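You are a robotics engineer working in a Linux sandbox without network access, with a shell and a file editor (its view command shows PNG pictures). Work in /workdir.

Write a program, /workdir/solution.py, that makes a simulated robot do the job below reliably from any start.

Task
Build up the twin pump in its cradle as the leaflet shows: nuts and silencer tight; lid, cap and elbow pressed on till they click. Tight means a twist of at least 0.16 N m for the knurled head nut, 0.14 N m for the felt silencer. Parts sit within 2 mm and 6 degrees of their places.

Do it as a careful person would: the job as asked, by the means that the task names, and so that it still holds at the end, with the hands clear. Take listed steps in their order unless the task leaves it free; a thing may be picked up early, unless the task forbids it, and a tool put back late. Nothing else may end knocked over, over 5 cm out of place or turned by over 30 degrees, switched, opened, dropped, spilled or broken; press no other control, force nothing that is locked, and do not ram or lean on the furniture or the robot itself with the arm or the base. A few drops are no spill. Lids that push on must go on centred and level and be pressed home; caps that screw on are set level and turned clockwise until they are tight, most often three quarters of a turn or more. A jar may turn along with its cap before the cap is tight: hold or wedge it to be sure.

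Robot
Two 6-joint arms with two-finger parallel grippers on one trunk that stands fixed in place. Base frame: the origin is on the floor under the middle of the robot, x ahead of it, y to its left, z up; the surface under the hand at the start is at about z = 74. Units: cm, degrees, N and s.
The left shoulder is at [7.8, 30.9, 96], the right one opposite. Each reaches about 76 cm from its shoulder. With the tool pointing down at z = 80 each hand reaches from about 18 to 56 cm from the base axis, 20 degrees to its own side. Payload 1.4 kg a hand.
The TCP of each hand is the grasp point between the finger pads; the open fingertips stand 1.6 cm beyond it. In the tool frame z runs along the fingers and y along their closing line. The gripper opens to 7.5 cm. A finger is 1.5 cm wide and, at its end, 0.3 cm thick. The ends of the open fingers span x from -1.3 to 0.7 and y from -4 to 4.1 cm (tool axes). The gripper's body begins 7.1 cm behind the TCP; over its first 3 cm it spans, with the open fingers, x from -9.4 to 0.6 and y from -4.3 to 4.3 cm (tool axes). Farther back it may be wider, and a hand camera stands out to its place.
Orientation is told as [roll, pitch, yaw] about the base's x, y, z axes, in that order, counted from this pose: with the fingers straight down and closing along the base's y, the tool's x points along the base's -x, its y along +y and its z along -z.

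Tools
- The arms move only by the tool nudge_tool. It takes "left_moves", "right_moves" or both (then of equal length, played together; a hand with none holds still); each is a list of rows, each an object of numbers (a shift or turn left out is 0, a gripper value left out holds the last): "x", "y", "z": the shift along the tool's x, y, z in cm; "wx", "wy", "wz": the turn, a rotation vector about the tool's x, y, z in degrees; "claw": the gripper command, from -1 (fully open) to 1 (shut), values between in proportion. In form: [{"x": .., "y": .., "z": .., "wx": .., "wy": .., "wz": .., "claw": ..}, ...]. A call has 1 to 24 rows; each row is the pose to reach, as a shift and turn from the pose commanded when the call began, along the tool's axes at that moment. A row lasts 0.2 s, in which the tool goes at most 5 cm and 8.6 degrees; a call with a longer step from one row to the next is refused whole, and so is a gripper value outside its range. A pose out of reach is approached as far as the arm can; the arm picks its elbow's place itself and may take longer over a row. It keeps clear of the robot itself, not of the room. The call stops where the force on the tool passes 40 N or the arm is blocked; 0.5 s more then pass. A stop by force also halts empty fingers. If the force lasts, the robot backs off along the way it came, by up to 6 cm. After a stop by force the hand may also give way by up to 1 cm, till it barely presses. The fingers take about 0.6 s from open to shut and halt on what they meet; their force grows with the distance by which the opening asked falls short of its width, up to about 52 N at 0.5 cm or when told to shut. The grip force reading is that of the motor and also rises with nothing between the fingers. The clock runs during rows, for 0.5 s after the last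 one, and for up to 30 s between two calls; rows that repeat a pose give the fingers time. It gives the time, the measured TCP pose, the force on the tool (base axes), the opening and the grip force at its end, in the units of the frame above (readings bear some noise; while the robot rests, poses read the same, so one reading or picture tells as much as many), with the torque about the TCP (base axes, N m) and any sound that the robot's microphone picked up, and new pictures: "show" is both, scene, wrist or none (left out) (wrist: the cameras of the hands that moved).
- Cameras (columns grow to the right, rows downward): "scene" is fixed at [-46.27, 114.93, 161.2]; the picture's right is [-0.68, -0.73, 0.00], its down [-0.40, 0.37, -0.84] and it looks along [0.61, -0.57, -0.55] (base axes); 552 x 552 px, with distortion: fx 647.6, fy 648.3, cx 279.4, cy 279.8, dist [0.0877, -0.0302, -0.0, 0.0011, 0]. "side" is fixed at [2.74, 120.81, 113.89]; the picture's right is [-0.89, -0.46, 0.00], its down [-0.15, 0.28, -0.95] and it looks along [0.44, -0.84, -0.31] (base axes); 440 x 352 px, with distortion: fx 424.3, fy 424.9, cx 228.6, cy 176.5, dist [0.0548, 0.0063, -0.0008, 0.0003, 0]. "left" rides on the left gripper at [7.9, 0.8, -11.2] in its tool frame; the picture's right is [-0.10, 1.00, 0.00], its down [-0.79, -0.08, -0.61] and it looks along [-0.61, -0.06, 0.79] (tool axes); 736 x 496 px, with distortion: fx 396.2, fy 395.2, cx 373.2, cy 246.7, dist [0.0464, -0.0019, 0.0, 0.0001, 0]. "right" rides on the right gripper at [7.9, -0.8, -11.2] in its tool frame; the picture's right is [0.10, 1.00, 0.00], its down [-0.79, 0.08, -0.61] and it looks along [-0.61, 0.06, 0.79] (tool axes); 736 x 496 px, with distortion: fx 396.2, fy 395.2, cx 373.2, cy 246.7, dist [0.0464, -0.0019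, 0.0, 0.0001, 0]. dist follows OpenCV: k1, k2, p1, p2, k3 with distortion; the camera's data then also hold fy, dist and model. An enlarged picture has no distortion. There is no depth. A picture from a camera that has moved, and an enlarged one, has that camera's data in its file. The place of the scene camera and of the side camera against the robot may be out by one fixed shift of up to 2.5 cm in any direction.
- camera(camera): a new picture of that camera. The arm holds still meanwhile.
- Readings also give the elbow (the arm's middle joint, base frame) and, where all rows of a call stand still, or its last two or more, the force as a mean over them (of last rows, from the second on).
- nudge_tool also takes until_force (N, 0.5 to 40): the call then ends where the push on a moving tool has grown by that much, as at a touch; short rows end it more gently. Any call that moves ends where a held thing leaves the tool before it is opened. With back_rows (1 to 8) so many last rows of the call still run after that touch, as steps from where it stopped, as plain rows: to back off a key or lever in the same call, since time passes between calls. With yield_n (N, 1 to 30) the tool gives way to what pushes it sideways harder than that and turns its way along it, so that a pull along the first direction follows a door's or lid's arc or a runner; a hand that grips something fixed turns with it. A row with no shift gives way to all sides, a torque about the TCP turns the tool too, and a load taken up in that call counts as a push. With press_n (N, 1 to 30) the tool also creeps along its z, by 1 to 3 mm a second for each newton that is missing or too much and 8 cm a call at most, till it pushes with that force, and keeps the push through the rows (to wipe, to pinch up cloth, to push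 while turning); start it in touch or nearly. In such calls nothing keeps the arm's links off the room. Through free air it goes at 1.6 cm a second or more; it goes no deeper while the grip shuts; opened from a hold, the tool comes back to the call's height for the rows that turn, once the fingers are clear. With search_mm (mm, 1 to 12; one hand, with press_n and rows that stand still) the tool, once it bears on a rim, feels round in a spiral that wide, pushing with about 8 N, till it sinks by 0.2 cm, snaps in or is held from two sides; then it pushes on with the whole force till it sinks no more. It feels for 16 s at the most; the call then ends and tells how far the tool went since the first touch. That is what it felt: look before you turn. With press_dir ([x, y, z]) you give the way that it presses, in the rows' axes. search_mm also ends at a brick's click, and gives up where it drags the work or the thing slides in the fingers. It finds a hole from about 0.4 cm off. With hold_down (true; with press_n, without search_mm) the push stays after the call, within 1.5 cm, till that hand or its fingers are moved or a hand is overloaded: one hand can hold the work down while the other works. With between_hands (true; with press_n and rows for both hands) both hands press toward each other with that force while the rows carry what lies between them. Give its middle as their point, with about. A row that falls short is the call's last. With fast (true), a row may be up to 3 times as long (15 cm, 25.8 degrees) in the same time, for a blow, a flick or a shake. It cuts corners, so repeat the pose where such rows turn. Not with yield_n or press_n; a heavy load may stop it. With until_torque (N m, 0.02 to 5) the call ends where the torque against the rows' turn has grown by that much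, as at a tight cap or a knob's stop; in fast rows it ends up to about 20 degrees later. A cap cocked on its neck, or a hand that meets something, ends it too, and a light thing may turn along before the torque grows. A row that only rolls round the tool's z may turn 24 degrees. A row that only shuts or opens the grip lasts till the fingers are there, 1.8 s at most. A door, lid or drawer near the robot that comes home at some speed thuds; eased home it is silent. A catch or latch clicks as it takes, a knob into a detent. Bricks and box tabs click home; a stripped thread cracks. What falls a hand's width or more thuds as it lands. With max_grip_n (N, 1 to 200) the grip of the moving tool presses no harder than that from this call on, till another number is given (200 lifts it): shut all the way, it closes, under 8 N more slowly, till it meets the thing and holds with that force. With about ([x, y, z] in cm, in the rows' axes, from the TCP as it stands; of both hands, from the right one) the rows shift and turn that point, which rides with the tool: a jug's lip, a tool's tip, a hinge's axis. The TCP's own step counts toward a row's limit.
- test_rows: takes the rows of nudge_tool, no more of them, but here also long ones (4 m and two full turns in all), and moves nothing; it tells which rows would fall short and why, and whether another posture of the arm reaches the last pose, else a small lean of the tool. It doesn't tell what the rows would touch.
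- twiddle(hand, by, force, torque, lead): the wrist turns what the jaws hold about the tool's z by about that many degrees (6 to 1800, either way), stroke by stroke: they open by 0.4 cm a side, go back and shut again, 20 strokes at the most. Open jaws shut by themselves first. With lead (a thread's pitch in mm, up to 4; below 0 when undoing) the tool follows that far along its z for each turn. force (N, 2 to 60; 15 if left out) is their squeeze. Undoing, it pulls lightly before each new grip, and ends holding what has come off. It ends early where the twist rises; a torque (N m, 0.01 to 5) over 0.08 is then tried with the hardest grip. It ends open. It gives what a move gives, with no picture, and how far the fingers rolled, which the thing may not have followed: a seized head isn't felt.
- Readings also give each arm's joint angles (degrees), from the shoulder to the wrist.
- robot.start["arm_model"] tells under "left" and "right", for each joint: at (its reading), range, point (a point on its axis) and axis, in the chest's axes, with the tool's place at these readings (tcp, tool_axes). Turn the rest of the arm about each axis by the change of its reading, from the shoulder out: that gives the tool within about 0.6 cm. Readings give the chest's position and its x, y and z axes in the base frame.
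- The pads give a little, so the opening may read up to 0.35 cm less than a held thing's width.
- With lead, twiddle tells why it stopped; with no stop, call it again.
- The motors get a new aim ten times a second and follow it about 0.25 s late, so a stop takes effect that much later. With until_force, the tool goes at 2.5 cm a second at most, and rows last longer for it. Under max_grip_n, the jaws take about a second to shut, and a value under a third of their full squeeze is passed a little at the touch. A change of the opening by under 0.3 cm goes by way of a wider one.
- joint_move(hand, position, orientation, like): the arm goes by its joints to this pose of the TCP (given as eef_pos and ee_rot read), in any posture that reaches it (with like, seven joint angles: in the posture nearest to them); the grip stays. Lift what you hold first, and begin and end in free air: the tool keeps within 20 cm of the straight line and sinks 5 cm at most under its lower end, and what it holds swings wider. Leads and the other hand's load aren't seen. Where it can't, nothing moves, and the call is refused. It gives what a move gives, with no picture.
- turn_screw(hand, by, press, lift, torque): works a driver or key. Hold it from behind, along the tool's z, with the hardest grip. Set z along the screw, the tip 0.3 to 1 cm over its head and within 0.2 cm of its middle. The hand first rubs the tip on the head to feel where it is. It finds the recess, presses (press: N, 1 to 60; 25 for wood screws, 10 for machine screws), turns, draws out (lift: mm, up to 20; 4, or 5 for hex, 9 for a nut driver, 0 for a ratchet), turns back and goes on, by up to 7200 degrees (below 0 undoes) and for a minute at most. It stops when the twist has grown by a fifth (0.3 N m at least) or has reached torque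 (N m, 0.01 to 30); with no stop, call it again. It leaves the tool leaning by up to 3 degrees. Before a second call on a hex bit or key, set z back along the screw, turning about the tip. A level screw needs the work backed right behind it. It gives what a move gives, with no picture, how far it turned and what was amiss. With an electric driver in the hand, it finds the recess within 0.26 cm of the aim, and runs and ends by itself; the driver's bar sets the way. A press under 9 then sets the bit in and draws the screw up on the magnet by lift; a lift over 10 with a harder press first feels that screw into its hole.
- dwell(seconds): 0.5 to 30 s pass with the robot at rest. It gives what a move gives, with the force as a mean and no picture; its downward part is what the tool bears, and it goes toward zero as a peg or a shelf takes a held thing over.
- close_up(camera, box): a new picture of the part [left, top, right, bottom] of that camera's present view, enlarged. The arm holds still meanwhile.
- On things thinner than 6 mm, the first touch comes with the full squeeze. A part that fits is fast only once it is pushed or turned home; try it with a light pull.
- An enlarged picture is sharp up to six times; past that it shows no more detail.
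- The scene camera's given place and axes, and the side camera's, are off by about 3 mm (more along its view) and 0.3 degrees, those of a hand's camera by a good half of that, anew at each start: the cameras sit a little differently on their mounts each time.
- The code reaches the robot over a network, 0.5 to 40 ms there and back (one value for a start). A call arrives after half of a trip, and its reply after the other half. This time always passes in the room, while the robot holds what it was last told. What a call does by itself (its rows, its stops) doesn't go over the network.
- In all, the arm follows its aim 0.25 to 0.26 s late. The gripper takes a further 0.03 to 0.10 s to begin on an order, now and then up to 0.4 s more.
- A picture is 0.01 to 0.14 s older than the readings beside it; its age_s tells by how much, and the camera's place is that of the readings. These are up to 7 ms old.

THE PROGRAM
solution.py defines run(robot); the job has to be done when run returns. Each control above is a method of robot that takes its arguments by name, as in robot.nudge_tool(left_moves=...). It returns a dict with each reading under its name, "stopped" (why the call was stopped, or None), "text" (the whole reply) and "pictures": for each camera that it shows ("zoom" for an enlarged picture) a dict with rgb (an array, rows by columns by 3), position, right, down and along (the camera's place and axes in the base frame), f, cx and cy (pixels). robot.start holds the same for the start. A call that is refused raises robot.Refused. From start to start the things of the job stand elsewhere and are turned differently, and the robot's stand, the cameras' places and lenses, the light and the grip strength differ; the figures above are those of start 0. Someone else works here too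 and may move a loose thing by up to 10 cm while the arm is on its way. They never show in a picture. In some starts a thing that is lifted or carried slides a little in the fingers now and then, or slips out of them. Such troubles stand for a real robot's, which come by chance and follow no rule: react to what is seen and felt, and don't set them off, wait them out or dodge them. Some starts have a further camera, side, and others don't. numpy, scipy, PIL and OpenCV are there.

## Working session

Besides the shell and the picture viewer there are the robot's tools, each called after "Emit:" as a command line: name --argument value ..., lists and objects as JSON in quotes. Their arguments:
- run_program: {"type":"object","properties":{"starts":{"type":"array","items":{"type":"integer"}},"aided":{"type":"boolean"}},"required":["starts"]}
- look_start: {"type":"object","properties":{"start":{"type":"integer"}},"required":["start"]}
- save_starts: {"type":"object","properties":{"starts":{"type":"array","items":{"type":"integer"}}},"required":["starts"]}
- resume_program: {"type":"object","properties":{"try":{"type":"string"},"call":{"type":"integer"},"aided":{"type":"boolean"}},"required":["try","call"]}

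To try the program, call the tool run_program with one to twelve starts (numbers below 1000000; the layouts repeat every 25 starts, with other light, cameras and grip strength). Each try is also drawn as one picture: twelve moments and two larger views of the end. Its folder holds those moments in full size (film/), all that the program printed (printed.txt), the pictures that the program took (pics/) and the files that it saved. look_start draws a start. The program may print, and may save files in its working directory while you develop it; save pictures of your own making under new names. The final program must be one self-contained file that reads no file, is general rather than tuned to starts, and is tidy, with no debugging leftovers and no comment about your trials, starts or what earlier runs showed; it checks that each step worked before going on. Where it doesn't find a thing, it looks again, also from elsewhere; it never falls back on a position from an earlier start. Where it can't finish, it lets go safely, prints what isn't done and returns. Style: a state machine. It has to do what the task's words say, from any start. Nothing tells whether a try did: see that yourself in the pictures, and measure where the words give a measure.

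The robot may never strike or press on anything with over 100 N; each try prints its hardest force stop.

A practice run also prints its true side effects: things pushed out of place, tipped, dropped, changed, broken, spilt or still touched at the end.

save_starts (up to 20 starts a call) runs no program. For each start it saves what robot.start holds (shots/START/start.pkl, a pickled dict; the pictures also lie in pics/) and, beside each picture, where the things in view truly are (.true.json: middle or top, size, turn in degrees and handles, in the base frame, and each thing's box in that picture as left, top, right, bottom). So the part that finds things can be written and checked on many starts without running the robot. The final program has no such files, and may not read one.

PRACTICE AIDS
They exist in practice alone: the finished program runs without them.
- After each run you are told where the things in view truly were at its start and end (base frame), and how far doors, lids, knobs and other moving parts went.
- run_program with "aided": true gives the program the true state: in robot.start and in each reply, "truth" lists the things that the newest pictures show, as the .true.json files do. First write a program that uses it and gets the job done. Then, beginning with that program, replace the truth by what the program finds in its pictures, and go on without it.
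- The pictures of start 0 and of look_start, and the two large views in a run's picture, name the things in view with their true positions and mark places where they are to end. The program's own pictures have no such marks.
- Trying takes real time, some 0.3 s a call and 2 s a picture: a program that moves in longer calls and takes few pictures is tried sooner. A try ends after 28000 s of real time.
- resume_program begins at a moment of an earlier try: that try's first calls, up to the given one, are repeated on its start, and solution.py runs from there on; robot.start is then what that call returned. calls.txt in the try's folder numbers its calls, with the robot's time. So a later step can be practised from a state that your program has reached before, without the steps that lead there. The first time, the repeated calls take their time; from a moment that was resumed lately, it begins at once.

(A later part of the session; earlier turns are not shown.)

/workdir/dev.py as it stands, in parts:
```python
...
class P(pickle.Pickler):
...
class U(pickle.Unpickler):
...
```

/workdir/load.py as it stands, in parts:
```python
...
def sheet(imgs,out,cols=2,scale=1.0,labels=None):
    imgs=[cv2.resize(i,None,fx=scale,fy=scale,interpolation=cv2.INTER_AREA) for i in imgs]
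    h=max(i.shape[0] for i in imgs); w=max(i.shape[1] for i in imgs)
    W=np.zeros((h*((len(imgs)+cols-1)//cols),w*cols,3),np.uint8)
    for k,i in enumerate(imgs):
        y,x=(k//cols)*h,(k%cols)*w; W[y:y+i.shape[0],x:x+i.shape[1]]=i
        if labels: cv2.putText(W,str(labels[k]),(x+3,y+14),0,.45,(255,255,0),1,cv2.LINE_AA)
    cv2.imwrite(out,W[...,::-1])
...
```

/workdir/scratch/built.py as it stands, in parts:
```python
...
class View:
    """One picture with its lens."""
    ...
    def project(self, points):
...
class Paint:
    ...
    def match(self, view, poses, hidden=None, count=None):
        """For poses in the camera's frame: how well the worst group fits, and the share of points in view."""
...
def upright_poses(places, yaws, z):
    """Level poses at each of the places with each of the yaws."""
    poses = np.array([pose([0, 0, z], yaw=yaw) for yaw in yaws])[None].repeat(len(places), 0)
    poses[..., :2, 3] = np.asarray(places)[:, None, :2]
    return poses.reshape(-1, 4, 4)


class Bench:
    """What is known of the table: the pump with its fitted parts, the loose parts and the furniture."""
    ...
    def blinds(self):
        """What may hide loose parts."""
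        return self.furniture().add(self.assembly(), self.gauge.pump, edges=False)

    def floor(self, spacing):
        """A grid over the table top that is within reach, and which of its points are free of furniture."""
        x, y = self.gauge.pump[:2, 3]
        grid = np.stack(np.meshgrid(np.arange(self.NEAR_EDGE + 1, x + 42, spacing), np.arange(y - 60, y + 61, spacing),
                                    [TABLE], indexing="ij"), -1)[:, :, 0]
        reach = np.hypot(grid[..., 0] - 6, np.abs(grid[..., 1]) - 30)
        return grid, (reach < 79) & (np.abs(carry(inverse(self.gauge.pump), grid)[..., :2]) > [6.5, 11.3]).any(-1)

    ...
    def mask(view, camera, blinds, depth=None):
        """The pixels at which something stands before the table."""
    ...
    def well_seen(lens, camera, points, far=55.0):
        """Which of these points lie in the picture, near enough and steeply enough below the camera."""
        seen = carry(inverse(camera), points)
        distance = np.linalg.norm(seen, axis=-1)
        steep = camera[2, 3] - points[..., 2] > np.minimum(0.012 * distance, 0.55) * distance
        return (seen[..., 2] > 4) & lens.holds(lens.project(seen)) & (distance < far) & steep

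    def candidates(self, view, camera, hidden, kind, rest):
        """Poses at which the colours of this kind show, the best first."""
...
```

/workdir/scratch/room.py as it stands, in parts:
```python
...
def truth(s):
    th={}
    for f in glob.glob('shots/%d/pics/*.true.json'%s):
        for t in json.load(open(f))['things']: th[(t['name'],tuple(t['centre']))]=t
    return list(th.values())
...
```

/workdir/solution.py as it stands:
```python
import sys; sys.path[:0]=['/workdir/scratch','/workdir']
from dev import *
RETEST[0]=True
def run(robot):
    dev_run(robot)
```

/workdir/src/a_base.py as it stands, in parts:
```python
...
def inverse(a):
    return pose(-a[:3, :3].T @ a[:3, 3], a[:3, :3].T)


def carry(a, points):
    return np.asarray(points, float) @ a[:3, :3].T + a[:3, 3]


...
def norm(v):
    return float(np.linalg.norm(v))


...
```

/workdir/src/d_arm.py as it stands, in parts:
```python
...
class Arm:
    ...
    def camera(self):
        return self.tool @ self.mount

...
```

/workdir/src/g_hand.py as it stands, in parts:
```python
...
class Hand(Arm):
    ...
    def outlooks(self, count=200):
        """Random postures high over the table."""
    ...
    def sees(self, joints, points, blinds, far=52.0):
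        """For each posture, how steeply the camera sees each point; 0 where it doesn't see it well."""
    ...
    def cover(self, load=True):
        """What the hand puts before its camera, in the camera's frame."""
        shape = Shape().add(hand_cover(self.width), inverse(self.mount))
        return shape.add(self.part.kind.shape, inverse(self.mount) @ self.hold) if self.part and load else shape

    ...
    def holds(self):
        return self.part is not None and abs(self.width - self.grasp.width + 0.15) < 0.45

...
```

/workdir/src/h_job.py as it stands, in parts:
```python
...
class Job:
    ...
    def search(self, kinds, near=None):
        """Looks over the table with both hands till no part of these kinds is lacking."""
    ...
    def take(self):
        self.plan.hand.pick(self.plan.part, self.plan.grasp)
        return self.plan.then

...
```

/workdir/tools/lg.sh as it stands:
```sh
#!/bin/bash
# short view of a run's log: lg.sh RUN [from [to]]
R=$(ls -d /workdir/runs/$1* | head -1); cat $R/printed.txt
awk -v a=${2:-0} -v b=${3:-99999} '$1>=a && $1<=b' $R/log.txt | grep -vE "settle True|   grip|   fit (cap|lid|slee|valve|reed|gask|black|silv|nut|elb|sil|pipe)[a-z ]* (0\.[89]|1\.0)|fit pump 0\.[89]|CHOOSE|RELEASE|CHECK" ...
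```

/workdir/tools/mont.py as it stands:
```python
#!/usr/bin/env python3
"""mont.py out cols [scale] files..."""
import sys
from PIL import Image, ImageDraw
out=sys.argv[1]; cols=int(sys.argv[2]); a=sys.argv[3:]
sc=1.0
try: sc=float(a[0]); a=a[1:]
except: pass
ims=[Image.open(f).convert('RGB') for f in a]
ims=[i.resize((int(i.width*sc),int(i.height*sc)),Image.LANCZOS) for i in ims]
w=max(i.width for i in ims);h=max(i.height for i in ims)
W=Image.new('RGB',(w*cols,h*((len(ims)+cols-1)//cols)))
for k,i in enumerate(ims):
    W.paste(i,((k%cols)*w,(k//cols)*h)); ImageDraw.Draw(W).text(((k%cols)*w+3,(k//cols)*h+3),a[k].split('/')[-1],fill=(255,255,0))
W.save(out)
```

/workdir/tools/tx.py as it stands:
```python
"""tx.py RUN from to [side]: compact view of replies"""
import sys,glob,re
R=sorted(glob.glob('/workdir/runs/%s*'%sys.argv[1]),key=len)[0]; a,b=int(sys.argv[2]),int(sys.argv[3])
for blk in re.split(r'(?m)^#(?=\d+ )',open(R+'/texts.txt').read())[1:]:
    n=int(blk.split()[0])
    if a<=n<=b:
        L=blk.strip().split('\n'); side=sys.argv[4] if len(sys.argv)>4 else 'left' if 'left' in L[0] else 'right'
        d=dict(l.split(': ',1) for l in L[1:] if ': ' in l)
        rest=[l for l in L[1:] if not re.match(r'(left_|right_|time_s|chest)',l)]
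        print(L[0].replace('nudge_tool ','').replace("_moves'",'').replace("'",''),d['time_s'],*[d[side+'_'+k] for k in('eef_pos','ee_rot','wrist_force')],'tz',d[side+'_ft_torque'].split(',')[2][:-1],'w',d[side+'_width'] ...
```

```bash
cd /workdir && cat > replay.py <<'E'
"""offline: job=at(run,call) -> state of last checkpoint with the joints of that call; view,hand=pic(job,run,call)"""
from dev import *
import re, dev
from PIL import Image
def folder(run): return glob.glob('/workdir/runs/%s*'%run)[0]
def at(run,call):
    d=folder(run); n=max(k for k in (int(os.path.basename(f)[:-4]) for f in glob.glob(d+'/ck/*.pkl')) if k<=call)
    job=U(open('%s/ck/%d.pkl'%(d,n),'rb')).load(); last=None
    for b in open(d+'/texts.txt').read().split('\n#'):
        k=int(re.match(r'#?(\d+)',b).group(1))
        if k>call: break
        if k>n: last=b
    if last:
        for h in job.hands:
            g=lambda name: json.loads(re.search(r'%s_%s: (.*)'%(h.side,name),last).group(1))
            try:
                j=h.joints.copy(); h.take({h.side+'_'+k:g(k) for k in('eef_pos','ee_rot','width','wrist_force')})
                if np.abs(h.joints-j).max()>0.2: h.aim=h.joints.copy()
            except AttributeError: pass
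    return job
def pic(job,run,call):
    f=glob.glob('%s/pics/%03d_*.json'%(folder(run),call))[0]; p=json.load(open(f)); p['rgb']=np.array(Image.open(f[:-4]+'png').convert('RGB'))
    v=View(p); return v,min(job.hands,key=lambda h:norm(h.camera[:3,3]-p['position']))
def calls(run,a,b,what='left|right|zoom'):
    return sorted(int(os.path.basename(f).split('_')[0]) for f in glob.glob(folder(run)+'/pics/*.png') if a<=int(os.path.basename(f).split('_')[0])<=b and re.search(what,os.path.basename(f)))
def crop(view,camera,point,half=60,img=None):
    c=view.project(carry(inverse(camera),np.array([point],float)))[0].astype(int); I=np.pad(view.rgb if img is None else img,((300,300),(300,300),(0,0)))
    c=c.clip(-200,view.size+200)+300; return I[c[1]-half:c[1]+half,c[0]-half:c[0]+half]
E
cat > scratch/r101.py <<'E'
from replay import *
R='028_start101'; P=np.array([21.2,11.0,74]); ims=[];L=[]
for c in calls(R,28,50,'left|right')+calls(R,1492,1551,'left|right'):
    job=at(R,c); v,h=pic(job,R,c); cam=h.camera; b=job.bench
    ws=Bench.well_seen(v,cam,(P+[0,0,5.6])[None])[0]
    px=v.project(carry(inverse(cam),(P+[0,0,5.6])[None]))
    if not v.holds(px)[0] or carry(inverse(cam),P)[2]<0: continue
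    hidden=b.mask(v,cam,b.blinds().add(h.cover(),cam))
    near=upright_poses(P[:2]+np.mgrid[-1:1.1:0.25,-1:1.1:0.25].reshape(2,-1).T,[0],TABLE)
    r=[SILENCER.paint.match(v,inverse(cam)@near,hidden,k) for k in(1,2,3)]; k=np.argmax(r[2][0])
    print(c,h.side,ws,'d %.0f'%norm(cam[:3,3]-P),[round(x[0][k],2) for x in r],'shown',r[2][1][k].round(2),len(b.candidates(v,cam,hidden,SILENCER,0.0)))
    im=v.rgb.copy(); im[hidden[:im.shape[0],:im.shape[1]]]//=2; im[hidden[:im.shape[0],:im.shape[1]],0]+=60; ims.append(crop(v,cam,P+[0,0,3],60,im)); L.append(c)
sheet(ims[:12],'tmp.png',6,1.5,L)
E
./py scratch/r101.py
```

```text
Traceback (most recent call last):
  File "/workdir/scratch/r101.py", line 4, in <module>
    job=at(R,c); v,h=pic(job,R,c); cam=h.camera; b=job.bench
  File "/workdir/replay.py", line 8, in at
    job=U(open('%s/ck/%d.pkl'%(d,n),'rb')).load(); last=None
AttributeError: Can't get attribute 'Refused' on <module '__main__' from '/workdir/scratch/r101.py'>
```

View /workdir/tmp.png

```text
The path /workdir/tmp.png does not exist. Please provide a valid path.
```

```bash
cd /workdir && sed -i 's/^from PIL import Image/from PIL import Image\nimport __main__\nclass Refused(Exception): pass\n__main__.Refused=Refused/' replay.py && ./py scratch/r101.py
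```

```text
46 left True d 57 [np.float64(0.99), np.float64(0.99), np.float64(0.99)] shown 0.0 1
```

View /workdir/tmp.png

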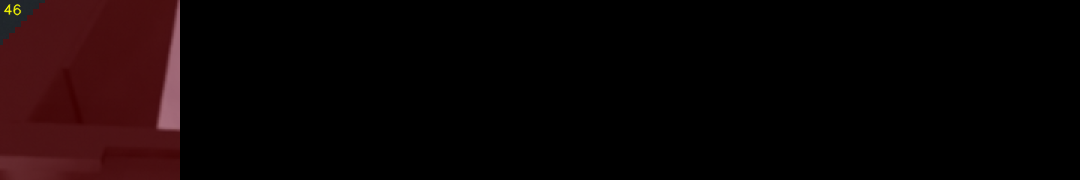

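```bash
cd /workdir && cat > scratch/r101b.py <<'E'
from replay import *
R='028_start101'; P=np.array([21.2,11.0,74])
for c in calls(R,1492,1551,'left|right')[:6]:
    job=at(R,c); v,h=pic(job,R,c); print(c,h.side,h.camera[:3,3],v.stated[:3,3])
job=at(R,1491); b=job.bench
grid,free=b.floor(2.0); cells=grid[free]+UP; best=np.zeros(len(cells)); cnt=np.zeros(len(cells))
for h in job.hands:
    t=time.time(); po=h.outlooks(); s=h.sees(po,cells,b.blinds()); best=np.maximum(best,s.max(0)); cnt+=(s>0).sum(0); print(len(po),time.time()-t)
M=np.full(free.shape,-1); M[free]=cnt
for i in range(0,len(M),1):
    if i<10 or i%3==0: print('%5.1f'%grid[i,0,0],''.join(' ' if x<0 else '.' if x==0 else str(min(int(x),9)) if x<10 else '#' for x in M[i][::-1]))
print(grid[0,-1,1],grid[0,0,1])
E
./py scratch/r101b.py; grep -m3 -A12 "^#149[3-5]" runs/028_start101/texts.txt | head -20 | cut -c1-120
```

```text
1536 left [ 28.42   5.45 108.51] [ 43.27  16.09 107.76]
200 1.1116528511047363
200 0.991508960723877
 17.5 69###################8766466658##############################
 19.5 68####################878887799##############################
 21.5 88###################9978999#################################
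 23.5 9####################9989####################################
 25.5 ###################9#9999####################################
 27.5 #####################898#####################################
 29.5 ###################99########################################
 31.5 #############################################################
 33.5 #############################################################
 35.5 #############################################################
 41.5 68######################8           #########################
 47.5 46#9####################8           #########################
 53.5 234668###############999#9#66332257##########################
 59.5   12479####9889##############8678############################
 65.5      4446444989#############88#########..####################
 71.5          2343555599####9899879778###97......................6
 77.5               214558899#97883222222442......................1
 83.5                         444322111...11.               ......1
91.33738737376697 -28.662612626233035
#1493 nudge_tool {'right_moves': 1}
time_s: 2060.3
left_eef_pos: [22.19, 51.67, 102.7]
left_ee_rot: [0.4, -6.6, 53.2]
left_wrist_force: [3.3, 3.0, 3.3]
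left_mean force: [3.65, 3.21, 2.39]
left_ft_torque: [0.08, 0.03, 0.07]
left_width: 4.62
left_finger_force: 0.0
left_joint angles: [-53.0, 4.1, 0.0, 88.8, 80.5, 90.4, 0.2]
left_elbow: [8.44, 33.22, 122.51]
right_eef_pos: [21.6, -51.53, 102.52]
right_ee_rot: [-2.5, -4.0, -51.3]
--
#1494 nudge_tool {'right_moves': 17}
time_s: 2064.4
left_eef_pos: [22.15, 51.65, 102.67]
left_ee_rot: [0.4, -6.5, 53.2]
left_wrist_force: [3.6, 2.3, 2.5]
left_ft_torque: [0.07, 0.07, 0.04]
```

```bash
cd /workdir && ls runs/028_start101/pics | grep png | sort -n | tr '\n' ' ' | sed 's/.png//g' | cut -c1-900; echo; ls runs/028_start101/pics | grep png | sort -n | tail -12| tr '\n' ' '; echo; grep -cE "camera|close_up" runs/028_start101/calls.txt; grep -E "camera|close_up" runs/028_start101/calls.txt | head -20 | cut -d' ' -f1 | tr '\n' ' '; grep -E "camera|close_up" runs/028_start101/calls.txt | tail -5;  ls runs/028_start101/pics | grep -c png
```

```text
000_left 000_right 000_scene 000_side 006_left 008_left 014_right 016_right 019_left 022_left 024_left 030_right 033_right 035_right 038_right 042_right 046_right 051_left 054_left 056_left 059_left 063_left 066_left 068_left 073_right 076_right 079_right 083_right 087_right 089_right 093_left 097_left 100_left 103_left 105_left 107_left 111_right 113_right 118_zoom 120_zoom 132_left 144_zoom 166_zoom 170_zoom 172_zoom 186_left 196_zoom 214_zoom 217_zoom 220_zoom 233_zoom 246_zoom 248_zoom 257_left 259_zoom 275_zoom 277_zoom 279_zoom 289_left 297_zoom 320_zoom 323_zoom 325_zoom 335_left 343_zoom 364_zoom 367_zoom 369_zoom 379_left 387_zoom 406_zoom 409_zoom 411_zoom 422_left 432_zoom 455_zoom 458_zoom 460_zoom 472_zoom 485_zoom 487_zoom 499_left 507_zoom 524_zoom 528_zoom 530_zoom 542_zoom 553_zoom 555_zoom 566_left 574_zoom 593_zoom 598_zoom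 600_zoom 611_zoom 623_zoom 625_zoom 638_left 

1712_left.png 1714_left.png 1716_left.png 1718_left.png 1720_left.png 1723_left.png 1725_left.png 1728_left.png 1732_right.png 1734_right.png 1736_right.png 1740_right.png 
267
5 7 12 14 16 18 20 24 26 28 30 33 36 40 42 44 46 49 51 53 1659 2437.9 s camera
1663 2450.0 s camera
1665 2456.1 s camera
1667 2458.4 s camera
1670 2466.6 s camera
271
```

```bash
cd /workdir && ./py - <<'E'
s=open('replay.py').read()
a=s.index('def pic('); b=s.index('def crop(')
s=s[:a]+'''def files(run):
    d=folder(run); cs=[int(l.split()[0]) for l in open(d+'/calls.txt') if re.search('camera|close_up',l)]
    return dict(zip(cs,sorted((f for f in glob.glob(d+'/pics/*.png') if '/000_' not in f),key=lambda f:int(os.path.basename(f).split('_')[0]))))
def pic(job,run,call):
    f=files(run)[call]; p=json.load(open(f[:-3]+'json')); p['rgb']=np.array(Image.open(f).convert('RGB'))
    v=View(p); return v,min(job.hands,key=lambda h:norm(h.camera[:3,3]-p['position']))
def calls(run,a,b,what='left|right|zoom'):
    return [c for c,f in files(run).items() if a<=c<=b and re.search(what,os.path.basename(f))]
'''+s[b:]
open('replay.py','w').write(s)
E
./py scratch/r101.py
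```

```text
28 right True d 36 [np.float64(0.98), np.float64(0.87), np.float64(0.74)] shown 1.0 3
30 right True d 48 [np.float64(0.71), np.float64(0.62), np.float64(0.62)] shown 1.0 0
46 left True d 57 [np.float64(0.99), np.float64(0.99), np.float64(0.99)] shown 0.0 1
1497 right False d 63 [np.float64(0.99), np.float64(0.99), np.float64(0.99)] shown 0.0 0
1499 right True d 41 [np.float64(1.0), np.float64(0.96), np.float64(0.72)] shown 1.0 1
1515 left True d 50 [np.float64(0.99), np.float64(0.99), np.float64(0.99)] shown 0.0 2
1520 left False d 61 [np.float64(0.99), np.float64(0.99), np.float64(0.99)] shown 0.0 11
```

View /workdir/tmp.png

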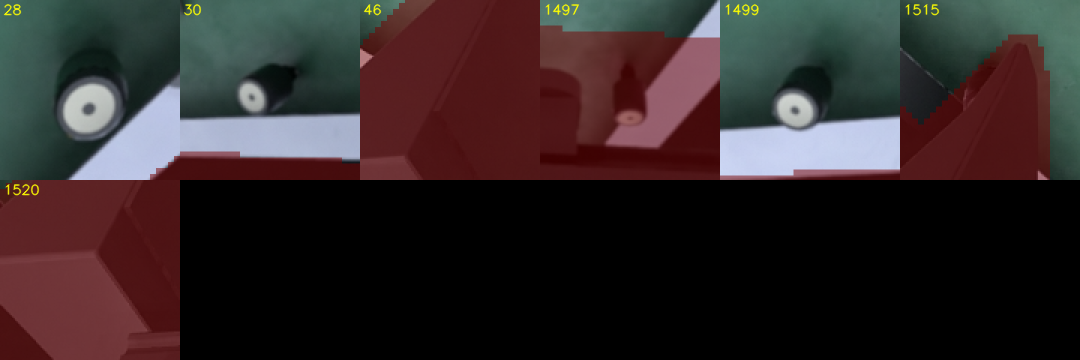

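```bash
cd /workdir && tools/lg.sh 028_start106 405 470 | tail -n +24 | grep -vE "sink|bear|settle" | cut -c1-140 | head -44;  tools/lg.sh 028_start106 668 682 | tail -n +24 | cut -c1-140; tools/lg.sh 028_start106 1296 1316 | tail -n +24 | cut -c1-140; cd runs/028_start106/ov; ../../../py ../../../tools/mont.py /workdir/tmp.png 4 0.45 $(ls | awk -F_ '($1>=408 && $1<=445)' | grep -v pump | head -6) $(ls | awk -F_ '($1>=674 && $1<=680)||($1>=938 && $1<=944)||($1>=1298 && $1<=1305)' | grep -v pump)
```

```text
409 seated True [-4.5 -0. 10.1] 0.21
409 FITTED lid [-4.5 -0. 10.1 0.08 -0.19 0.23]
409 APPROACH cap left cap at [28.5 44.2] tilt 0 cost 1.5 -> seat 
412 TAKE cap 
414 fit cap 0.06 135 [0.1 -0.05 -0.01 0.02 0.01 -0.01]
414 see False [28.98 43.61 74.01] 30.00 tips [28.99 43.62 76.77]
414 TROUBLE take
414 RECOVER cap 
419 APPROACH cap left cap at [29. 43.6] tilt 10 cost 1.6 -> seat 
422 fit cap 0.06 136 [0.8 0.61 -0. 0.07 -0.03 0. ]
422 see False [28.98 43.61 74. ] 45.00 tips [28.79 43.25 83.11]
425 fit pump 0.00 0 [0. 0. 0. 0. 0. 0.]
425 scan 18
425 APPROACH cap left cap at [21.5 39.3] tilt -30 cost 4.3 -> [29.5 45.2] 
428 TAKE cap 
430 fit cap 0.77 66 [-0.08 -0.25 0.09 -0.15 0.23 -0. ]
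439 STAGE cap 
442 fit cap 0.33 82 [0.26 -0.02 -0. 0.36 -0.18 -0.08]
442 fit cap 0.59 100 [0.23 -0.08 1.42 0.03 0.57 -0.2 ]
442 TROUBLE stage
442 RECOVER cap 
446 STAGE cap 
449 fit cap 0.34 82 [0.26 -0.02 0.01 0.32 -0. -0.06]
449 fit cap 0.32 79 [0.25 -0.03 -0.07 -0.04 0.47 -0.03]
449 TROUBLE stage
449 RECOVER cap 
453 SET_DOWN cap 
456 fit cap 0.36 83 [0.28 -0.01 -0.01 0.53 -0.4 0.02]
456 fit cap 0.30 47 [0.28 -0.03 0.54 0.06 3.88 -0.13]
456 TROUBLE set_down
456 RECOVER cap 
460 SET_DOWN cap 
463 fit cap 0.58 90 [0.28 -0.01 -0.02 0.56 -0.19 0.06]
463 fit cap 0.38 91 [0.26 -0.07 1.37 0.27 -0.35 -0.13]
463 hold [0.26 -0.01 -0.33 0.69 0.43 0.12]
668 bear [-0. -0. -2.] [-10.61 -34.18 -0.26 -0.26 0.24 40.16] [-0.7 -0.8 0.6] 0
669 bear [0. 0. 0.] [-10.71 -34.15 -0.23 -0.36 0.33 40.3 ] [-4.6 -2.5 -1.4] 0
672 APPROACH valve plate left valve plate at [31.4 -12.9] tilt 0 cost 0.9 -> seat 
677 TAKE valve plate 
679 see False [31.2 -12.89 74.01] -140.00 tips [31.56 -13.04 76.09]
679 TROUBLE take
679 RECOVER valve plate 
680 bear [0. 0. 0.] [31.65 -12.9 75.97] [3.1 -4.7 -0.5] 2
1299 seated True [0.01 6.07 15.19] 0.09
1299 FITTED black head [0.01 6.07 15.19 -0.09 0.01 0.03]
1299 APPROACH silver head left silver head at [42.2 -2.7] tilt 0 cost 1.9 -> seat 
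1302 TAKE silver head 
1304 see False [41.83 -2.25 74. ] 20.24 tips [41.77 -2.14 77.25]
1304 TROUBLE take
1304 RECOVER silver head 
1305 bear [0. 0. 0.] [41.78 -2.02 77.28] [-4. 2.4 -0.6] 2
1308 bear [0. 0. 0.] [22.02 -52.18 101.02] [1.1 -0.7 2.3] 0
1309 APPROACH silver head left silver head at [41.8 -2.3] tilt 0 cost 3.4 -> seat 
1312 TAKE silver head 
1314 see False [41.79 -2.14 74. ] 20.38 tips [42.02 -2.09 77.34]
1314 TROUBLE take
1314 RECOVER silver head 
1315 bear [0. 0. 0.] [42.09 -1.87 77.33] [-1.5 2.1 -1.5] 2
```

View /workdir/tmp.png

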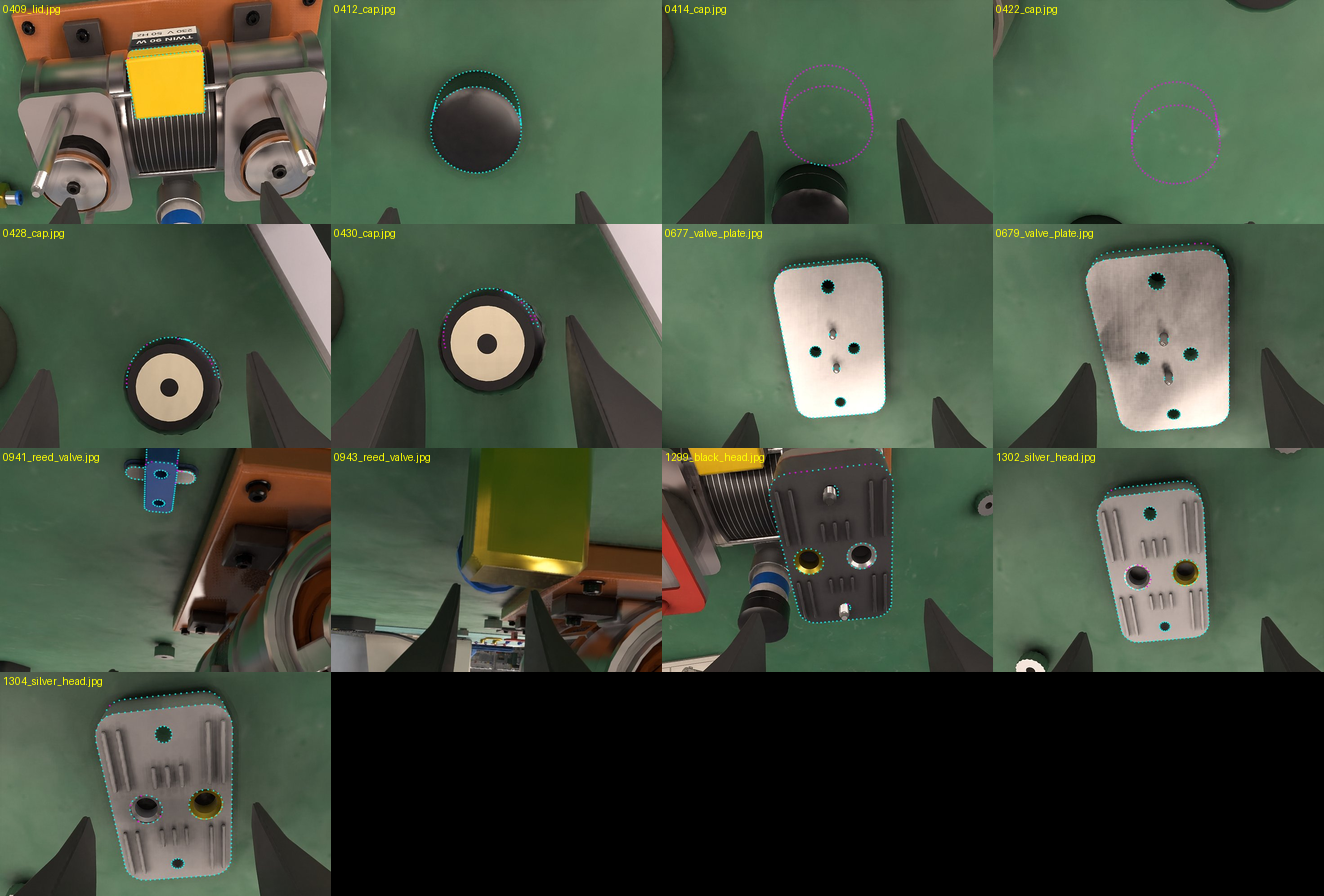

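```bash
cd /workdir && cat > tools/st.sh <<'E'
#!/bin/bash
# states only: st.sh RUN from to [extra regex]
R=$(ls -d /workdir/runs/$1* | head -1)
awk -v a=${2:-0} -v b=${3:-99999} '$1>=a && $1<=b' $R/log.txt | grep -E "APPROACH|TROUBLE|FITTED|DRAG|INSPECT|RETAKE|SET_DOWN|see False|seated False${4:+|$4}" | sed -E 's/ +/ /g; s/cpu [0-9]+//; s/^ ?([0-9]+) [0-9.]+ /\1 /; s/\[ /[/g; s/APPROACH [a-z ]*(left|right)/AP \1/' | cut -c1-${W:-150}
E
chmod +x tools/st.sh
echo 113; tools/st.sh 028_start113 410 600 "grip 0.00|see True"; grep -A3 -E "^#42[3-6] " runs/028_start113/texts.txt | grep -E "^#"; ./py tools/tx.py 028_start113 423 427 left;  echo 105; tools/st.sh 028_start105 360 460 "grip 0.00|hold|BRING"; ./py tools/tx.py 028_start105 398 402 left; echo 124;  tools/st.sh 028_start124 1030 1420 "grip 0.00 -> [3-9]"
```

```text
113
414 AP left valve plate at [27.3 -6.4] tilt 10 cost 0.6 -> seat 
425 grip 0.00 -> 5.53 49.80
426 TROUBLE take
430 AP left valve plate at [27.3 -6.4] tilt 10 cost 0.6 -> seat 
440 grip 0.00 -> 5.53 49.90
441 TROUBLE take
445 AP left valve plate at [26.9 -6.2] tilt 10 cost 0.6 -> seat 
458 grip 0.00 -> 5.55 49.30
487 FITTED valve plate [-0.07 -5.95 13.94 -0.04 0.14 0.12]
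487 AP left reed valve at [56.9 24.9] tilt 0 cost 1.2 -> seat 
501 grip 0.00 -> 1.10 49.90
531 FITTED reed valve [0.05 5.98 15.04 -0.58 0.27 0.3 ]
531 AP left reed valve at [32.9 19.8] tilt 15 cost 15.8 -> drag [-0. -3.] dip 0.6 
534 DRAG reed valve 
547 see True [32.63 19.79 74. ] 158.58 tips [32.61 22.2 74.22]
549 see True [32.64 19.64 74. ] 158.58 tips [32.6 22.03 74.25]
551 see True [32.66 19.55 73.99] 158.55 tips [32.61 21.94 74.26]
553 AP right reed valve at [32.7 19.5] tilt 30 cost 15.0 -> drag [-0. -5.] dip 0.6 
558 DRAG reed valve 
568 see True [32.55 19.79 73.99] 158.62 tips [32.48 22.18 74.47]
570 see True [32.49 19.41 73.99] 160.08 tips [32.27 21.57 74.49]
572 see True [32.28 17.97 73.98] 166.79 tips [31.84 20.05 74.45]
574 see True [32.33 17.06 73.99] 173.71 tips [31.78 18.94 74.51]
576 see True [32.33 15.88 74. ] -178.23 tips [31.58 17.61 74.5 ]
578 AP left reed valve at [32.3 15.9] tilt 0 cost 15.7 -> drag [0. 3.] dip 0.6 
581 DRAG reed valve 
592 see True [32.27 16.04 74. ] 177.04 tips [32.2 14.63 74.06]
594 see True [31.99 17.09 74.01] 176.32 tips [31.91 15.77 74.02]
596 see True [32.31 17.98 74.01] 176.33 tips [32.23 16.67 74.01]
598 TROUBLE choose
#423 nudge_tool {'left_moves': 1}
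#424 nudge_tool {'left_moves': 1}
#425 nudge_tool {'left_moves': 1}
#426 nudge_tool {'left_moves': 7}
423 {left: 1} 515.8 [26.84, -7.62, 76.18] [-2.3, -13.5, -61.9] [-0.9, 0.6, 0.9] tz  0.04 w 7.11 0.0 left joints allow a turn about the tool's z of: [50.0, -120.0]
424 {left: 1} 516.7 [26.83, -7.62, 76.17] [-2.3, -13.4, -61.9] [-0.7, 0.4, 2.1] tz  -0.03 w 6.1 0.0 left joints allow a turn about the tool's z of: [60.0, -120.0]
425 {left: 1} 518.2 [26.85, -7.62, 76.16] [-2.3, -13.5, -62.0] [-1.1, 1.6, 1.9] tz  -0.02 w 5.53 49.8 left joints allow a turn about the tool's z of: [60.0, -120.0]
426 {left: 7} 520.6 [26.66, -6.82, 84.66] [-2.4, -13.7, -62.1] [0.4, 0.7, 0.5] tz  0.0 w 0.0 38.7 left joints allow a turn about the tool's z of: [120.0, -120.0] | stopped in row 7 (left hand): the held thing left the tool; the commanded pose is now the measured one
427 {left: 2} 521.5 [26.68, -6.81, 84.66] [-2.4, -13.7, -62.1] [-0.6, 2.2, 0.1] tz  0.03 w 0.0 38.6 left joints allow a turn about the tool's z of: [120.0, -120.0]
105
363 hold [-0.07 -0. 0.12 -0.21 0.53 0.17]
384 FITTED valve plate [-0.02 5.97 13.97 0.02 0.23 -0.15]
384 AP left valve plate at [42.1 60.2] tilt 10 cost 0.8 -> seat 
399 grip 0.00 -> 5.53 52.90
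400 BRING valve plate 
401 TROUBLE bring
406 AP left valve plate at [42.4 60.6] tilt 10 cost 0.8 -> seat 
409 see False [42.37 60.63 74. ] -5.68 tips [42.22 60.82 83.51]
398 {left: 1} 467.7 [41.86, 60.11, 76.04] [0.0, -6.1, -4.1] [3.4, 3.7, -1.3] tz  -0.04 w 6.09 0.0 left joints allow a turn about the tool's z of: [70.0, -160.0]
399 {left: 1} 469.1 [41.84, 60.08, 76.05] [0.0, -6.0, -4.1] [4.9, 4.9, -0.3] tz  -0.02 w 5.53 52.9 left joints allow a turn about the tool's z of: [70.0, -160.0]
400 {left: 8} 471.3 [41.12, 59.99, 84.12] [-0.7, -5.6, -3.9] [3.4, 2.4, -4.7] tz  0.02 w 5.53 52.3 left joints allow a turn about the tool's z of: [70.0, -160.0]
401 {left: 15} 474.8 [44.72, 30.0, 97.54] [-0.3, -9.1, -2.2] [-7.3, -0.2, -3.0] tz  0.04 w 0.5 0.0 left joints allow a turn about the tool's z of: [120.0, -120.0] | stopped in row 15 (left hand): the held thing left the tool; the commanded pose is now the measured one
402 {left: 2} 475.8 [44.75, 30.08, 97.57] [-0.2, -9.2, -2.1] [-2.1, 0.3, -1.8] tz  0.01 w 0.01 36.6 left joints allow a turn about the tool's z of: [120.0, -120.0]
124
1105 TROUBLE insert
1139 FITTED silver head [-0.06 -6.01 15.28 -0.07 0.26 179.72]
1139 AP left nut at [32.1 6.2] tilt 10 cost 2.4 -> seat 
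1259 FITTED nut [3.39 5.97 17.42 -1.01 0.26 75. ]
1259 AP left nut at [48.6 1.6] tilt 20 cost 1.6 -> seat 
1372 FITTED nut [-3.46 5.97 17.43 -0.86 0.38 75.01]
1385 AP left nut at [33. 39.] tilt 20 cost 4.0 -> seat 
```

```bash
cd /workdir && cat > tools/slips.py <<'E'
import sys,re,glob,numpy as np
for d in sorted(sum([glob.glob('/workdir/runs/%s_*'%a) for a in sys.argv[1:]],[])):
    out=[];n=0;prev=None;kind='';state=''
    for l in open(d+'/log.txt'):
        m=re.search(r'APPROACH .*?(left|right) (.*?) at .* tilt (\S+)',l)
        if m: kind=m.group(2)[:6]+m.group(3); prev=np.zeros(6)
        m=re.match(r' *\d+ +\S+ ([A-Z_]+) ',l)
        if m: state=m.group(1); n+=state in('BRING','STAGE')
        m=re.search(r'hold \[(.*)\]',l)
        if m:
            h=np.array([float(x) for x in m.group(1).split()]); dh=h-prev; prev=h
            if np.linalg.norm(dh[:3])>0.42 or np.linalg.norm(dh[3:])>3.5: out.append('%s:%s/%s(%.1f %.1f %.0f)'%(l.split()[0],kind,state[:2],dh[0],dh[2],np.linalg.norm(dh[3:])))
    t=open(d+'/texts.txt').read()
    out+=['OUT#'+b.split()[0] for b in t.split('\n#') if 'left the tool' in b]
    print(d.split('start')[1],n,' '.join(out))
E
./py tools/slips.py 023 025 026 028; tools/lg.sh 028_start113 419 458 | grep -E "settle" | tail -6; ./py tools/tx.py 028_start113 458 459 left | cut -c1-110
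```

```text
13 0 
17 0 
3 0 
6 0 
16 0 
17 0 
2 0 
6 0 
8 0 
13 24 62:capaci40/ST(0.1 -1.2 0) 239:sleeve20/BR(0.5 0.9 1) 784:silver10/BR(-0.5 0.5 1) OUT#1392
16 28 257:sleeve0/BR(-0.6 -0.1 2) 1478:pipe10/IN(0.1 0.0 6) 1485:pipe10/IN(0.1 0.2 10) 1492:pipe10/IN(-0.1 -0.1 8) 1499:pipe10/IN(-0.0 0.2 27) 1564:pipe10/IN(-0.1 0.3 3) 1647:pipe10/IN(0.0 0.3 2) 1724:pipe10/IN(-0.0 -0.4 1) 1757:pipe10/SE(0.1 0.4 5)
17 25 1241:nut30/BR(-0.3 -0.4 1) 1401:silenc30/BR(0.2 0.5 1)
2 30 1029:nut30/BR(-0.4 -0.4 1) 1574:pipe20/BR(0.0 -0.0 3) 1582:pipe20/IN(0.0 0.5 13) 1595:pipe20/BR(0.1 -0.7 11) 1613:pipe20/SE(0.0 0.3 5)
6 13 
8 29 650:gasket50/ST(0.4 1.1 4) 1697:silenc20/BR(0.2 0.4 0)
100 28 1487:elbow10/ST(0.6 -0.5 3)
101 27 685:black 40/ST(0.2 0.6 0) 951:nut40/BR(-0.5 -0.4 1)
103 34 1125:nut10/BR(-0.3 -0.4 1)
105 10 72:capaci10/BR(0.1 -1.9 1) 250:sleeve10/BR(0.3 0.3 1) OUT#401
106 24 463:cap-30/SE(0.3 -0.3 1) 1249:black 45/ST(-0.0 -0.6 0)
109 30 
113 12 63:capaci40/ST(0.4 0.5 2) OUT#426 OUT#441
114 23 1504:elbow0/BR(-0.0 -1.2 21)
118 20 294:sleeve20/BR(-0.1 -0.5 1)
119 28 OUT#481
122 26 1313:nut30/BR(-0.6 -0.4 2)
124 22 
423 settle False [-0.17 0.2 0.03 0.95 0.77 0.18]
458 {left: 1} 553.7 [26.21, -6.15, 76.1] [-2.9, -12.6, -62.9] [-2.2, 4.7, 1.2] tz  0.02 w 5.55 49.3 left joint
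459 {left: 7} 555.6 [26.01, -5.17, 84.18] [-2.9, -12.0, -62.8] [-0.3, -0.6, -3.8] tz  0.07 w 5.55 49.9 left jo
```

```bash
cd /workdir && tools/st.sh 028_start124 0 1700 | grep -E "nut|TROUBLE|False" | head -20; for f in $(ls runs/028_start124/ck/*.truth.json | sort -t/ -k4 -n); do ./py -c "
import json,sys
T=json.load(open('$f')); print('$f'.split('/')[-1][:-11],[ (t.get('middle')) for t in T if 'nut' in str(t.get('name')) and abs(t['middle'][1]-51)<3],end=' ')"; done; echo; tools/st.sh 028_start114 1480 1515 "hold|grip 0.00|fit elbow"; cd runs; ../py ../tools/mont.py /workdir/tmp.png 4 0.45 $(ls 028_start114/ov/* | awk -F'[/_]' '($4>=1483 && $4<=1510)' | grep -v pump | head -8) $(ls 028_start124/ov/* | awk -F'[/_]' '($4>=1600 && $4<=1712)' | grep -v pump| tail -4)
```

```text
274 see False [23.38 11.24 74. ] 88.86 tips [19.33 15.21 76.67]
289 see False [23.42 11.03 74. ] 88.86 tips [19.35 14.9 74.64]
291 see False [23.84 10.64 74. ] 88.86 tips [19.88 14.41 74.76]
343 see False [68.85 44.96 74. ] 17.90 tips [74.21 46.23 76.95]
711 see False [72.54 63.06 74.03] 73.36 tips [71.84 60.32 79.84]
722 see False [72.1 62.91 74.03] 73.36 tips [71.18 60.16 76.8 ]
724 see False [71.75 62.7 74.03] 73.36 tips [70.76 59.9 76.86]
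726 see False [71.32 62.52 74.03] 73.36 tips [70.21 59.68 76.84]
728 see False [70.87 62. 74.03] 73.36 tips [69.65 59.03 76.28]
730 see False [70.46 61.97 74.03] 73.36 tips [69.13 58.99 76.34]
732 see False [69.35 61.31 74.03] 73.36 tips [67.74 58.17 74.63]
734 see False [69.22 61.32 74.03] 73.36 tips [67.59 58.19 74.7 ]
736 see False [68.84 61.04 74.03] 73.36 tips [67.11 57.84 74.7 ]
738 see False [68.5 60.86 74.03] 73.36 tips [66.69 57.6 74.7 ]
740 see False [68.08 60.7 74.03] 73.36 tips [66.16 57.41 74.72]
742 see False [67.74 60.5 74.03] 73.36 tips [65.74 57.15 74.66]
744 see False [67.37 60.25 74.03] 73.36 tips [65.27 56.85 74.75]
746 see False [66.89 60.03 74.03] 73.36 tips [64.68 56.57 74.66]
748 see False [66.52 59.82 74.03] 73.36 tips [64.21 56.31 74.66]
750 see False [66.06 59.55 74.03] 73.36 tips [63.63 55.97 74.65]

1482 fit elbow 0.80 194 [0.19 -0.01 0.01 0.07 -0.05 0.57]
1484 fit elbow 0.79 193 [-0.02 0.04 0.01 -0.03 0.03 0.23]
1494 grip 0.00 -> 1.50 51.80
1498 fit elbow 0.43 136 [-0.05 0.12 0.09 1.47 -0.2 -0.34]
1498 fit elbow 0.61 175 [0.03 -0.04 -1.25 12.25 -0.5 -0.1 ]
1498 TROUBLE bring
1504 fit elbow 0.40 136 [-0.05 0.1 0.05 0.92 -0.25 -0.15]
1504 fit elbow 0.71 177 [-0.01 0.35 -1.21 20.95 -0.13 0.37]
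1504 hold [-0.02 0.41 -1.17 21.14 -0.02 0.4 ]
1508 TROUBLE insert
1512 SET_DOWN elbow 
1512 TROUBLE set_down
1515 SET_DOWN elbow 
1515 TROUBLE set_downTraceback (most recent call last):
  File "<string>", line 3, in <module>
    T=json.load(open('runs/028_start124/ck/92.truth.json')); print('runs/028_start124/ck/92.truth.json'.split('/')[-1][:-11],[ (t.get('middle')) for t in T if 'nut' in str(t.get('name')) and abs(t['middle'][1]-51)<3],end=' ')
                                                                                                                                                                                                   ~^^^^^^^^^^
KeyError: 'middle'
Traceback (most recent call last):
  File "<string>", line 3, in <module>
    T=json.load(open('runs/028_start124/ck/152.truth.json')); print('runs/028_start124/ck/152.truth.json'.split('/')[-1][:-11],[ (t.get('middle')) for t in T if 'nut' in str(t.get('name')) and abs(t['middle'][1]-51)<3],end=' ')
                                                                                                                                                                                                     ~^^^^^^^^^^
KeyError: 'middle'
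Traceback (most recent call last):
  File "<string>", line 3, in <module>
    T=json.load(open('runs/028_start124/ck/190.truth.json')); print('runs/028_start124/ck/190.truth.json'.split('/')[-1][:-11],[ (t.get('middle')) for t in T if 'nut' in str(t.get('name')) and abs(t['middle'][1]-51)<3],end=' ')
                                                                                                                                                                                                     ~^^^^^^^^^^
KeyError: 'middle'
Traceback (most recent call last):
  File "<string>", line 3, in <module>
    T=json.load(open('runs/028_start124/ck/232.truth.json')); print('runs/028_start124/ck/232.truth.json'.split('/')[-1][:-11],[ (t.get('middle')) for t in T if 'nut' in str(t.get('name')) and abs(t['middle'][1]-51)<3],end=' ')
                                                                                                                                                                                                     ~^^^^^^^^^^
KeyError: 'middle'
Traceback (most recent call last):
  File "<string>", line 3, in <module>
    T=json.load(open('runs/028_start124/ck/269.truth.json')); print('runs/028_start124/ck/269.truth.json'.split('/')[-1][:-11],[ (t.get('middle')) for t in T if 'nut' in str(t.get('name')) and abs(t['middle'][1]-51)<3],end=' ')
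                                                                                                                                                                                                     ~^^^^^^^^^^
KeyError: 'middle'
Traceback (most recent call last):
  File "<string>", line 3, in <module>
    T=json.load(open('runs/028_start124/ck/338.truth.json')); print('runs/028_start124/ck/338.truth.json'.split('/')[-1][:-11],[ (t.get('middle')) for t in T if 'nut' in str(t.get('name')) and abs(t['middle'][1]-51)<3],end=' ')
                                                                                                                                                                                                     ~^^^^^^^^^^
KeyError: 'middle'
Traceback (most recent call last):
  File "<string>", line 3, in <module>
    T=json.load(open('runs/028_start124/ck/472.truth.json')); print('runs/028_start124/ck/472.truth.json'.split('/')[-1][:-11],[ (t.get('middle')) for t in T if 'nut' in str(t.get('name')) and abs(t['middle'][1]-51)<3],end=' ')
                                                                                                                                                                                                     ~^^^^^^^^^^
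KeyError: 'middle'
Traceback (most recent call last):
  File "<string>", line 3, in <module>
    T=json.load(open('runs/028_start124/ck/533.truth.json')); print('runs/028_start124/ck/533.truth.json'.split('/')[-1][:-11],[ (t.get('middle')) for t in T if 'nut' in str(t.get('name')) and abs(t['middle'][1]-51)<3],end=' ')
                                                                                                                                                                                                     ~^^^^^^^^^^
KeyError: 'middle'
Traceback (most recent call last):
  File "<string>", line 3, in <module>
    T=json.load(open('runs/028_start124/ck/598.truth.json')); print('runs/028_start124/ck/598.truth.json'.split('/')[-1][:-11],[ (t.get('middle')) for t in T if 'nut' in str(t.get('name')) and abs(t['middle'][1]-51)<3],end=' ')
                                                                                                                                                                                                     ~^^^^^^^^^^
KeyError: 'middle'
Traceback (most recent call last):
  File "<string>", line 3, in <module>
    T=json.load(open('runs/028_start124/ck/639.truth.json')); print('runs/028_start124/ck/639.truth.json'.split('/')[-1][:-11],[ (t.get('middle')) for t in T if 'nut' in str(t.get('name')) and abs(t['middle'][1]-51)<3],end=' ')
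                                                                                                                                                                                                     ~^^^^^^^^^^
KeyError: 'middle'
Traceback (most recent call last):
  File "<string>", line 3, in <module>
    T=json.load(open('runs/028_start124/ck/706.truth.json')); print('runs/028_start124/ck/706.truth.json'.split('/')[-1][:-11],[ (t.get('middle')) for t in T if 'nut' in str(t.get('name')) and abs(t['middle'][1]-51)<3],end=' ')
                                                                                                                                                                                                     ~^^^^^^^^^^
KeyError: 'middle'
Traceback (most recent call last):
  File "<string>", line 3, in <module>
    T=json.load(open('runs/028_start124/ck/994.truth.json')); print('runs/028_start124/ck/994.truth.json'.split('/')[-1][:-11],[ (t.get('middle')) for t in T if 'nut' in str(t.get('name')) and abs(t['middle'][1]-51)<3],end=' ')
                                                                                                                                                                                                     ~^^^^^^^^^^
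KeyError: 'middle'
Traceback (most recent call last):
  File "<string>", line 3, in <module>
    T=json.load(open('runs/028_start124/ck/1139.truth.json')); print('runs/028_start124/ck/1139.truth.json'.split('/')[-1][:-11],[ (t.get('middle')) for t in T if 'nut' in str(t.get('name')) and abs(t['middle'][1]-51)<3],end=' ')
                                                                                                                                                                                                       ~^^^^^^^^^^
KeyError: 'middle'
Traceback (most recent call last):
  File "<string>", line 3, in <module>
    T=json.load(open('runs/028_start124/ck/1259.truth.json')); print('runs/028_start124/ck/1259.truth.json'.split('/')[-1][:-11],[ (t.get('middle')) for t in T if 'nut' in str(t.get('name')) and abs(t['middle'][1]-51)<3],end=' ')
                                                                                                                                                                                                       ~^^^^^^^^^^
KeyError: 'middle'
Traceback (most recent call last):
  File "<string>", line 3, in <module>
    T=json.load(open('runs/028_start124/ck/1372.truth.json')); print('runs/028_start124/ck/1372.truth.json'.split('/')[-1][:-11],[ (t.get('middle')) for t in T if 'nut' in str(t.get('name')) and abs(t['middle'][1]-51)<3],end=' ')
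                                                                                                                                                                                                       ~^^^^^^^^^^
KeyError: 'middle'
Traceback (most recent call last):
  File "<string>", line 3, in <module>
    T=json.load(open('runs/028_start124/ck/1560.truth.json')); print('runs/028_start124/ck/1560.truth.json'.split('/')[-1][:-11],[ (t.get('middle')) for t in T if 'nut' in str(t.get('name')) and abs(t['middle'][1]-51)<3],end=' ')
                                                                                                                                                                                                       ~^^^^^^^^^^
KeyError: 'middle'
```

View /workdir/tmp.png

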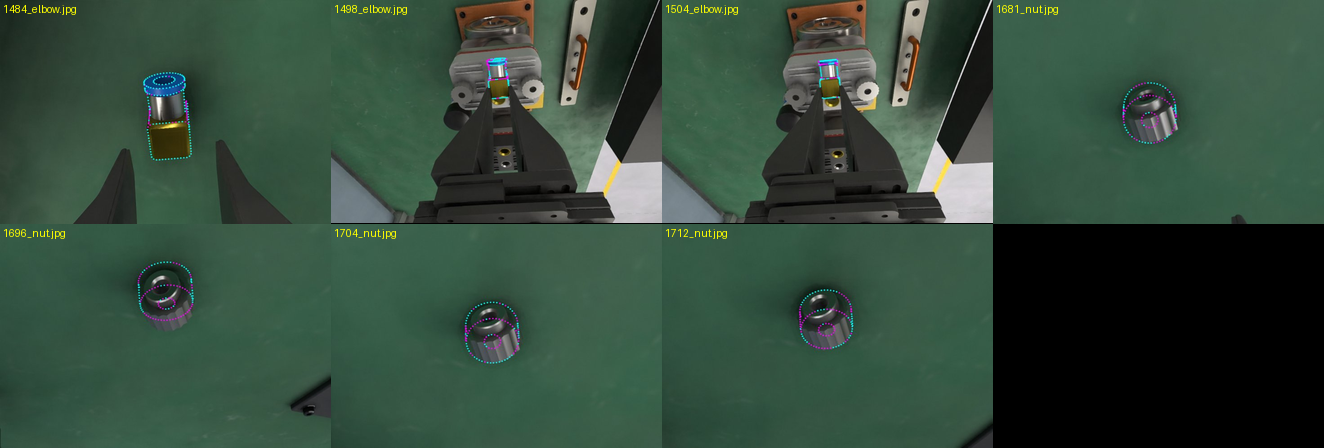

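```bash
cd /workdir && ./py - <<'E'
import json,glob
fs=sorted(glob.glob('runs/028_start124/ck/*.truth.json'),key=lambda f:int(f.split('/')[-1].split('.')[0]))
print(str(json.load(open(fs[0]))[0])[:250])
for f in fs:
    T=json.load(open(f)); r=[]
    for t in T:
        p=[v for k,v in t.items() if 'middle' in k or 'top' in k]
        if 'nut' in str(t) and p and abs(p[0][1]-51)<3: r.append(p[0])
    if r: print(f.split('/')[-1][:-11],r)
E
W=105 tools/st.sh 028_start124 0 1400 | grep -E "AP " | grep left | sed 's/cost//' | head -30
```

```text
{'name': 'twin cylinder sleeve', 'centre': [57.1, 33.5, 75.6], 'size': [5.0, 5.0, 3.2], 'yaw': 70.0, 'tilt': 0, 'foot_top_z': [74.0, 77.2]}
41 AP left capacitor at [25.3 41.8] tilt 10  0.4 -> seat 
117 AP left lid at [35.3 -0.7] tilt 0  1.1 -> seat 
152 AP left cap at [38.4 45.5] tilt 10  1.5 -> seat 
190 AP left sleeve at [56.2 12.7] tilt 20  2.9 -> seat 
232 AP left sleeve at [58. 32.6] tilt 20  2.9 -> seat 
269 AP left valve plate at [23.1 11. ] tilt 20  0.1 -> drag [2.1 -2.1] dip 0.6 
295 AP left valve plate at [24.9 9.7] tilt 10  0.9 -> seat 
338 AP left valve plate at [68.3 44.8] tilt 45  2.1 -> drag [-4.8 -1.3] dip 0.6 
362 AP left valve plate at [65.5 44.4] tilt 30  1.9 -> drag [-0.8 -2.9] dip 0.6 
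383 AP left valve plate at [65.5 43.8] tilt 40  1.9 -> drag [-2.1 -2.1] dip 0.6 
405 AP left valve plate at [63.6 42.8] tilt 35  2.0 -> [45.5 53.4] 
430 AP left valve plate at [45.3 53.3] tilt 10  0.7 -> seat 
472 AP left reed valve at [42.1 8.8] tilt 20  3.7 -> seat 
533 AP left reed valve at [57.3 57.1] tilt 40  3.7 -> [43.5 55.4] 
563 AP left reed valve at [43.1 55.4] tilt 10  2.1 -> seat 
598 AP left gasket at [42.1 67. ] tilt 20  2.6 -> seat 
666 AP left gasket at [39.6 -2.7] tilt 10  1.8 -> seat 
706 AP left black head at [72.2 62.9] tilt 60  19.2 -> drag [-8.7 -5. ] dip 0.2 
762 AP left black head at [64.2 58.6] tilt 45  2.4 -> drag [-7.1 -7.1] dip 0.6 
771 AP left black head at [72.5 63.2] tilt 60  21.2 -> drag [-6.8 -1.8] dip 0.2 
794 AP left black head at [71.4 62.8] tilt 60  16.3 -> drag [-9.7 -2.6] dip 0.3 
810 AP left black head at [71.2 62.1] tilt 60  16.1 -> drag [-8.7 -5. ] dip 0.3 
830 AP left black head at [70. 61.3] tilt 55  5.4 -> drag [-10. 0.] dip 0.3 
861 AP left black head at [65.8 60.1] tilt 50  3.2 -> drag [-10. 0.] dip 0.6 
878 AP left black head at [66.3 60. ] tilt 45  3.3 -> drag [-7.1 -7.1] dip 0.3 
899 AP left black head at [64.6 59. ] tilt 50  2.5 -> drag [-10. 0.] dip 0.6 
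925 AP left black head at [60.6 59.1] tilt 40  2.2 -> [45.5 53.4] 
955 AP left black head at [45.4 53.1] tilt 10  0.4 -> seat 
994 AP left silver head at [31.1 -10.6] tilt 10  0.6 -> seat 
1139 AP left nut at [32.1 6.2] tilt 10  2.4 -> seat 
```

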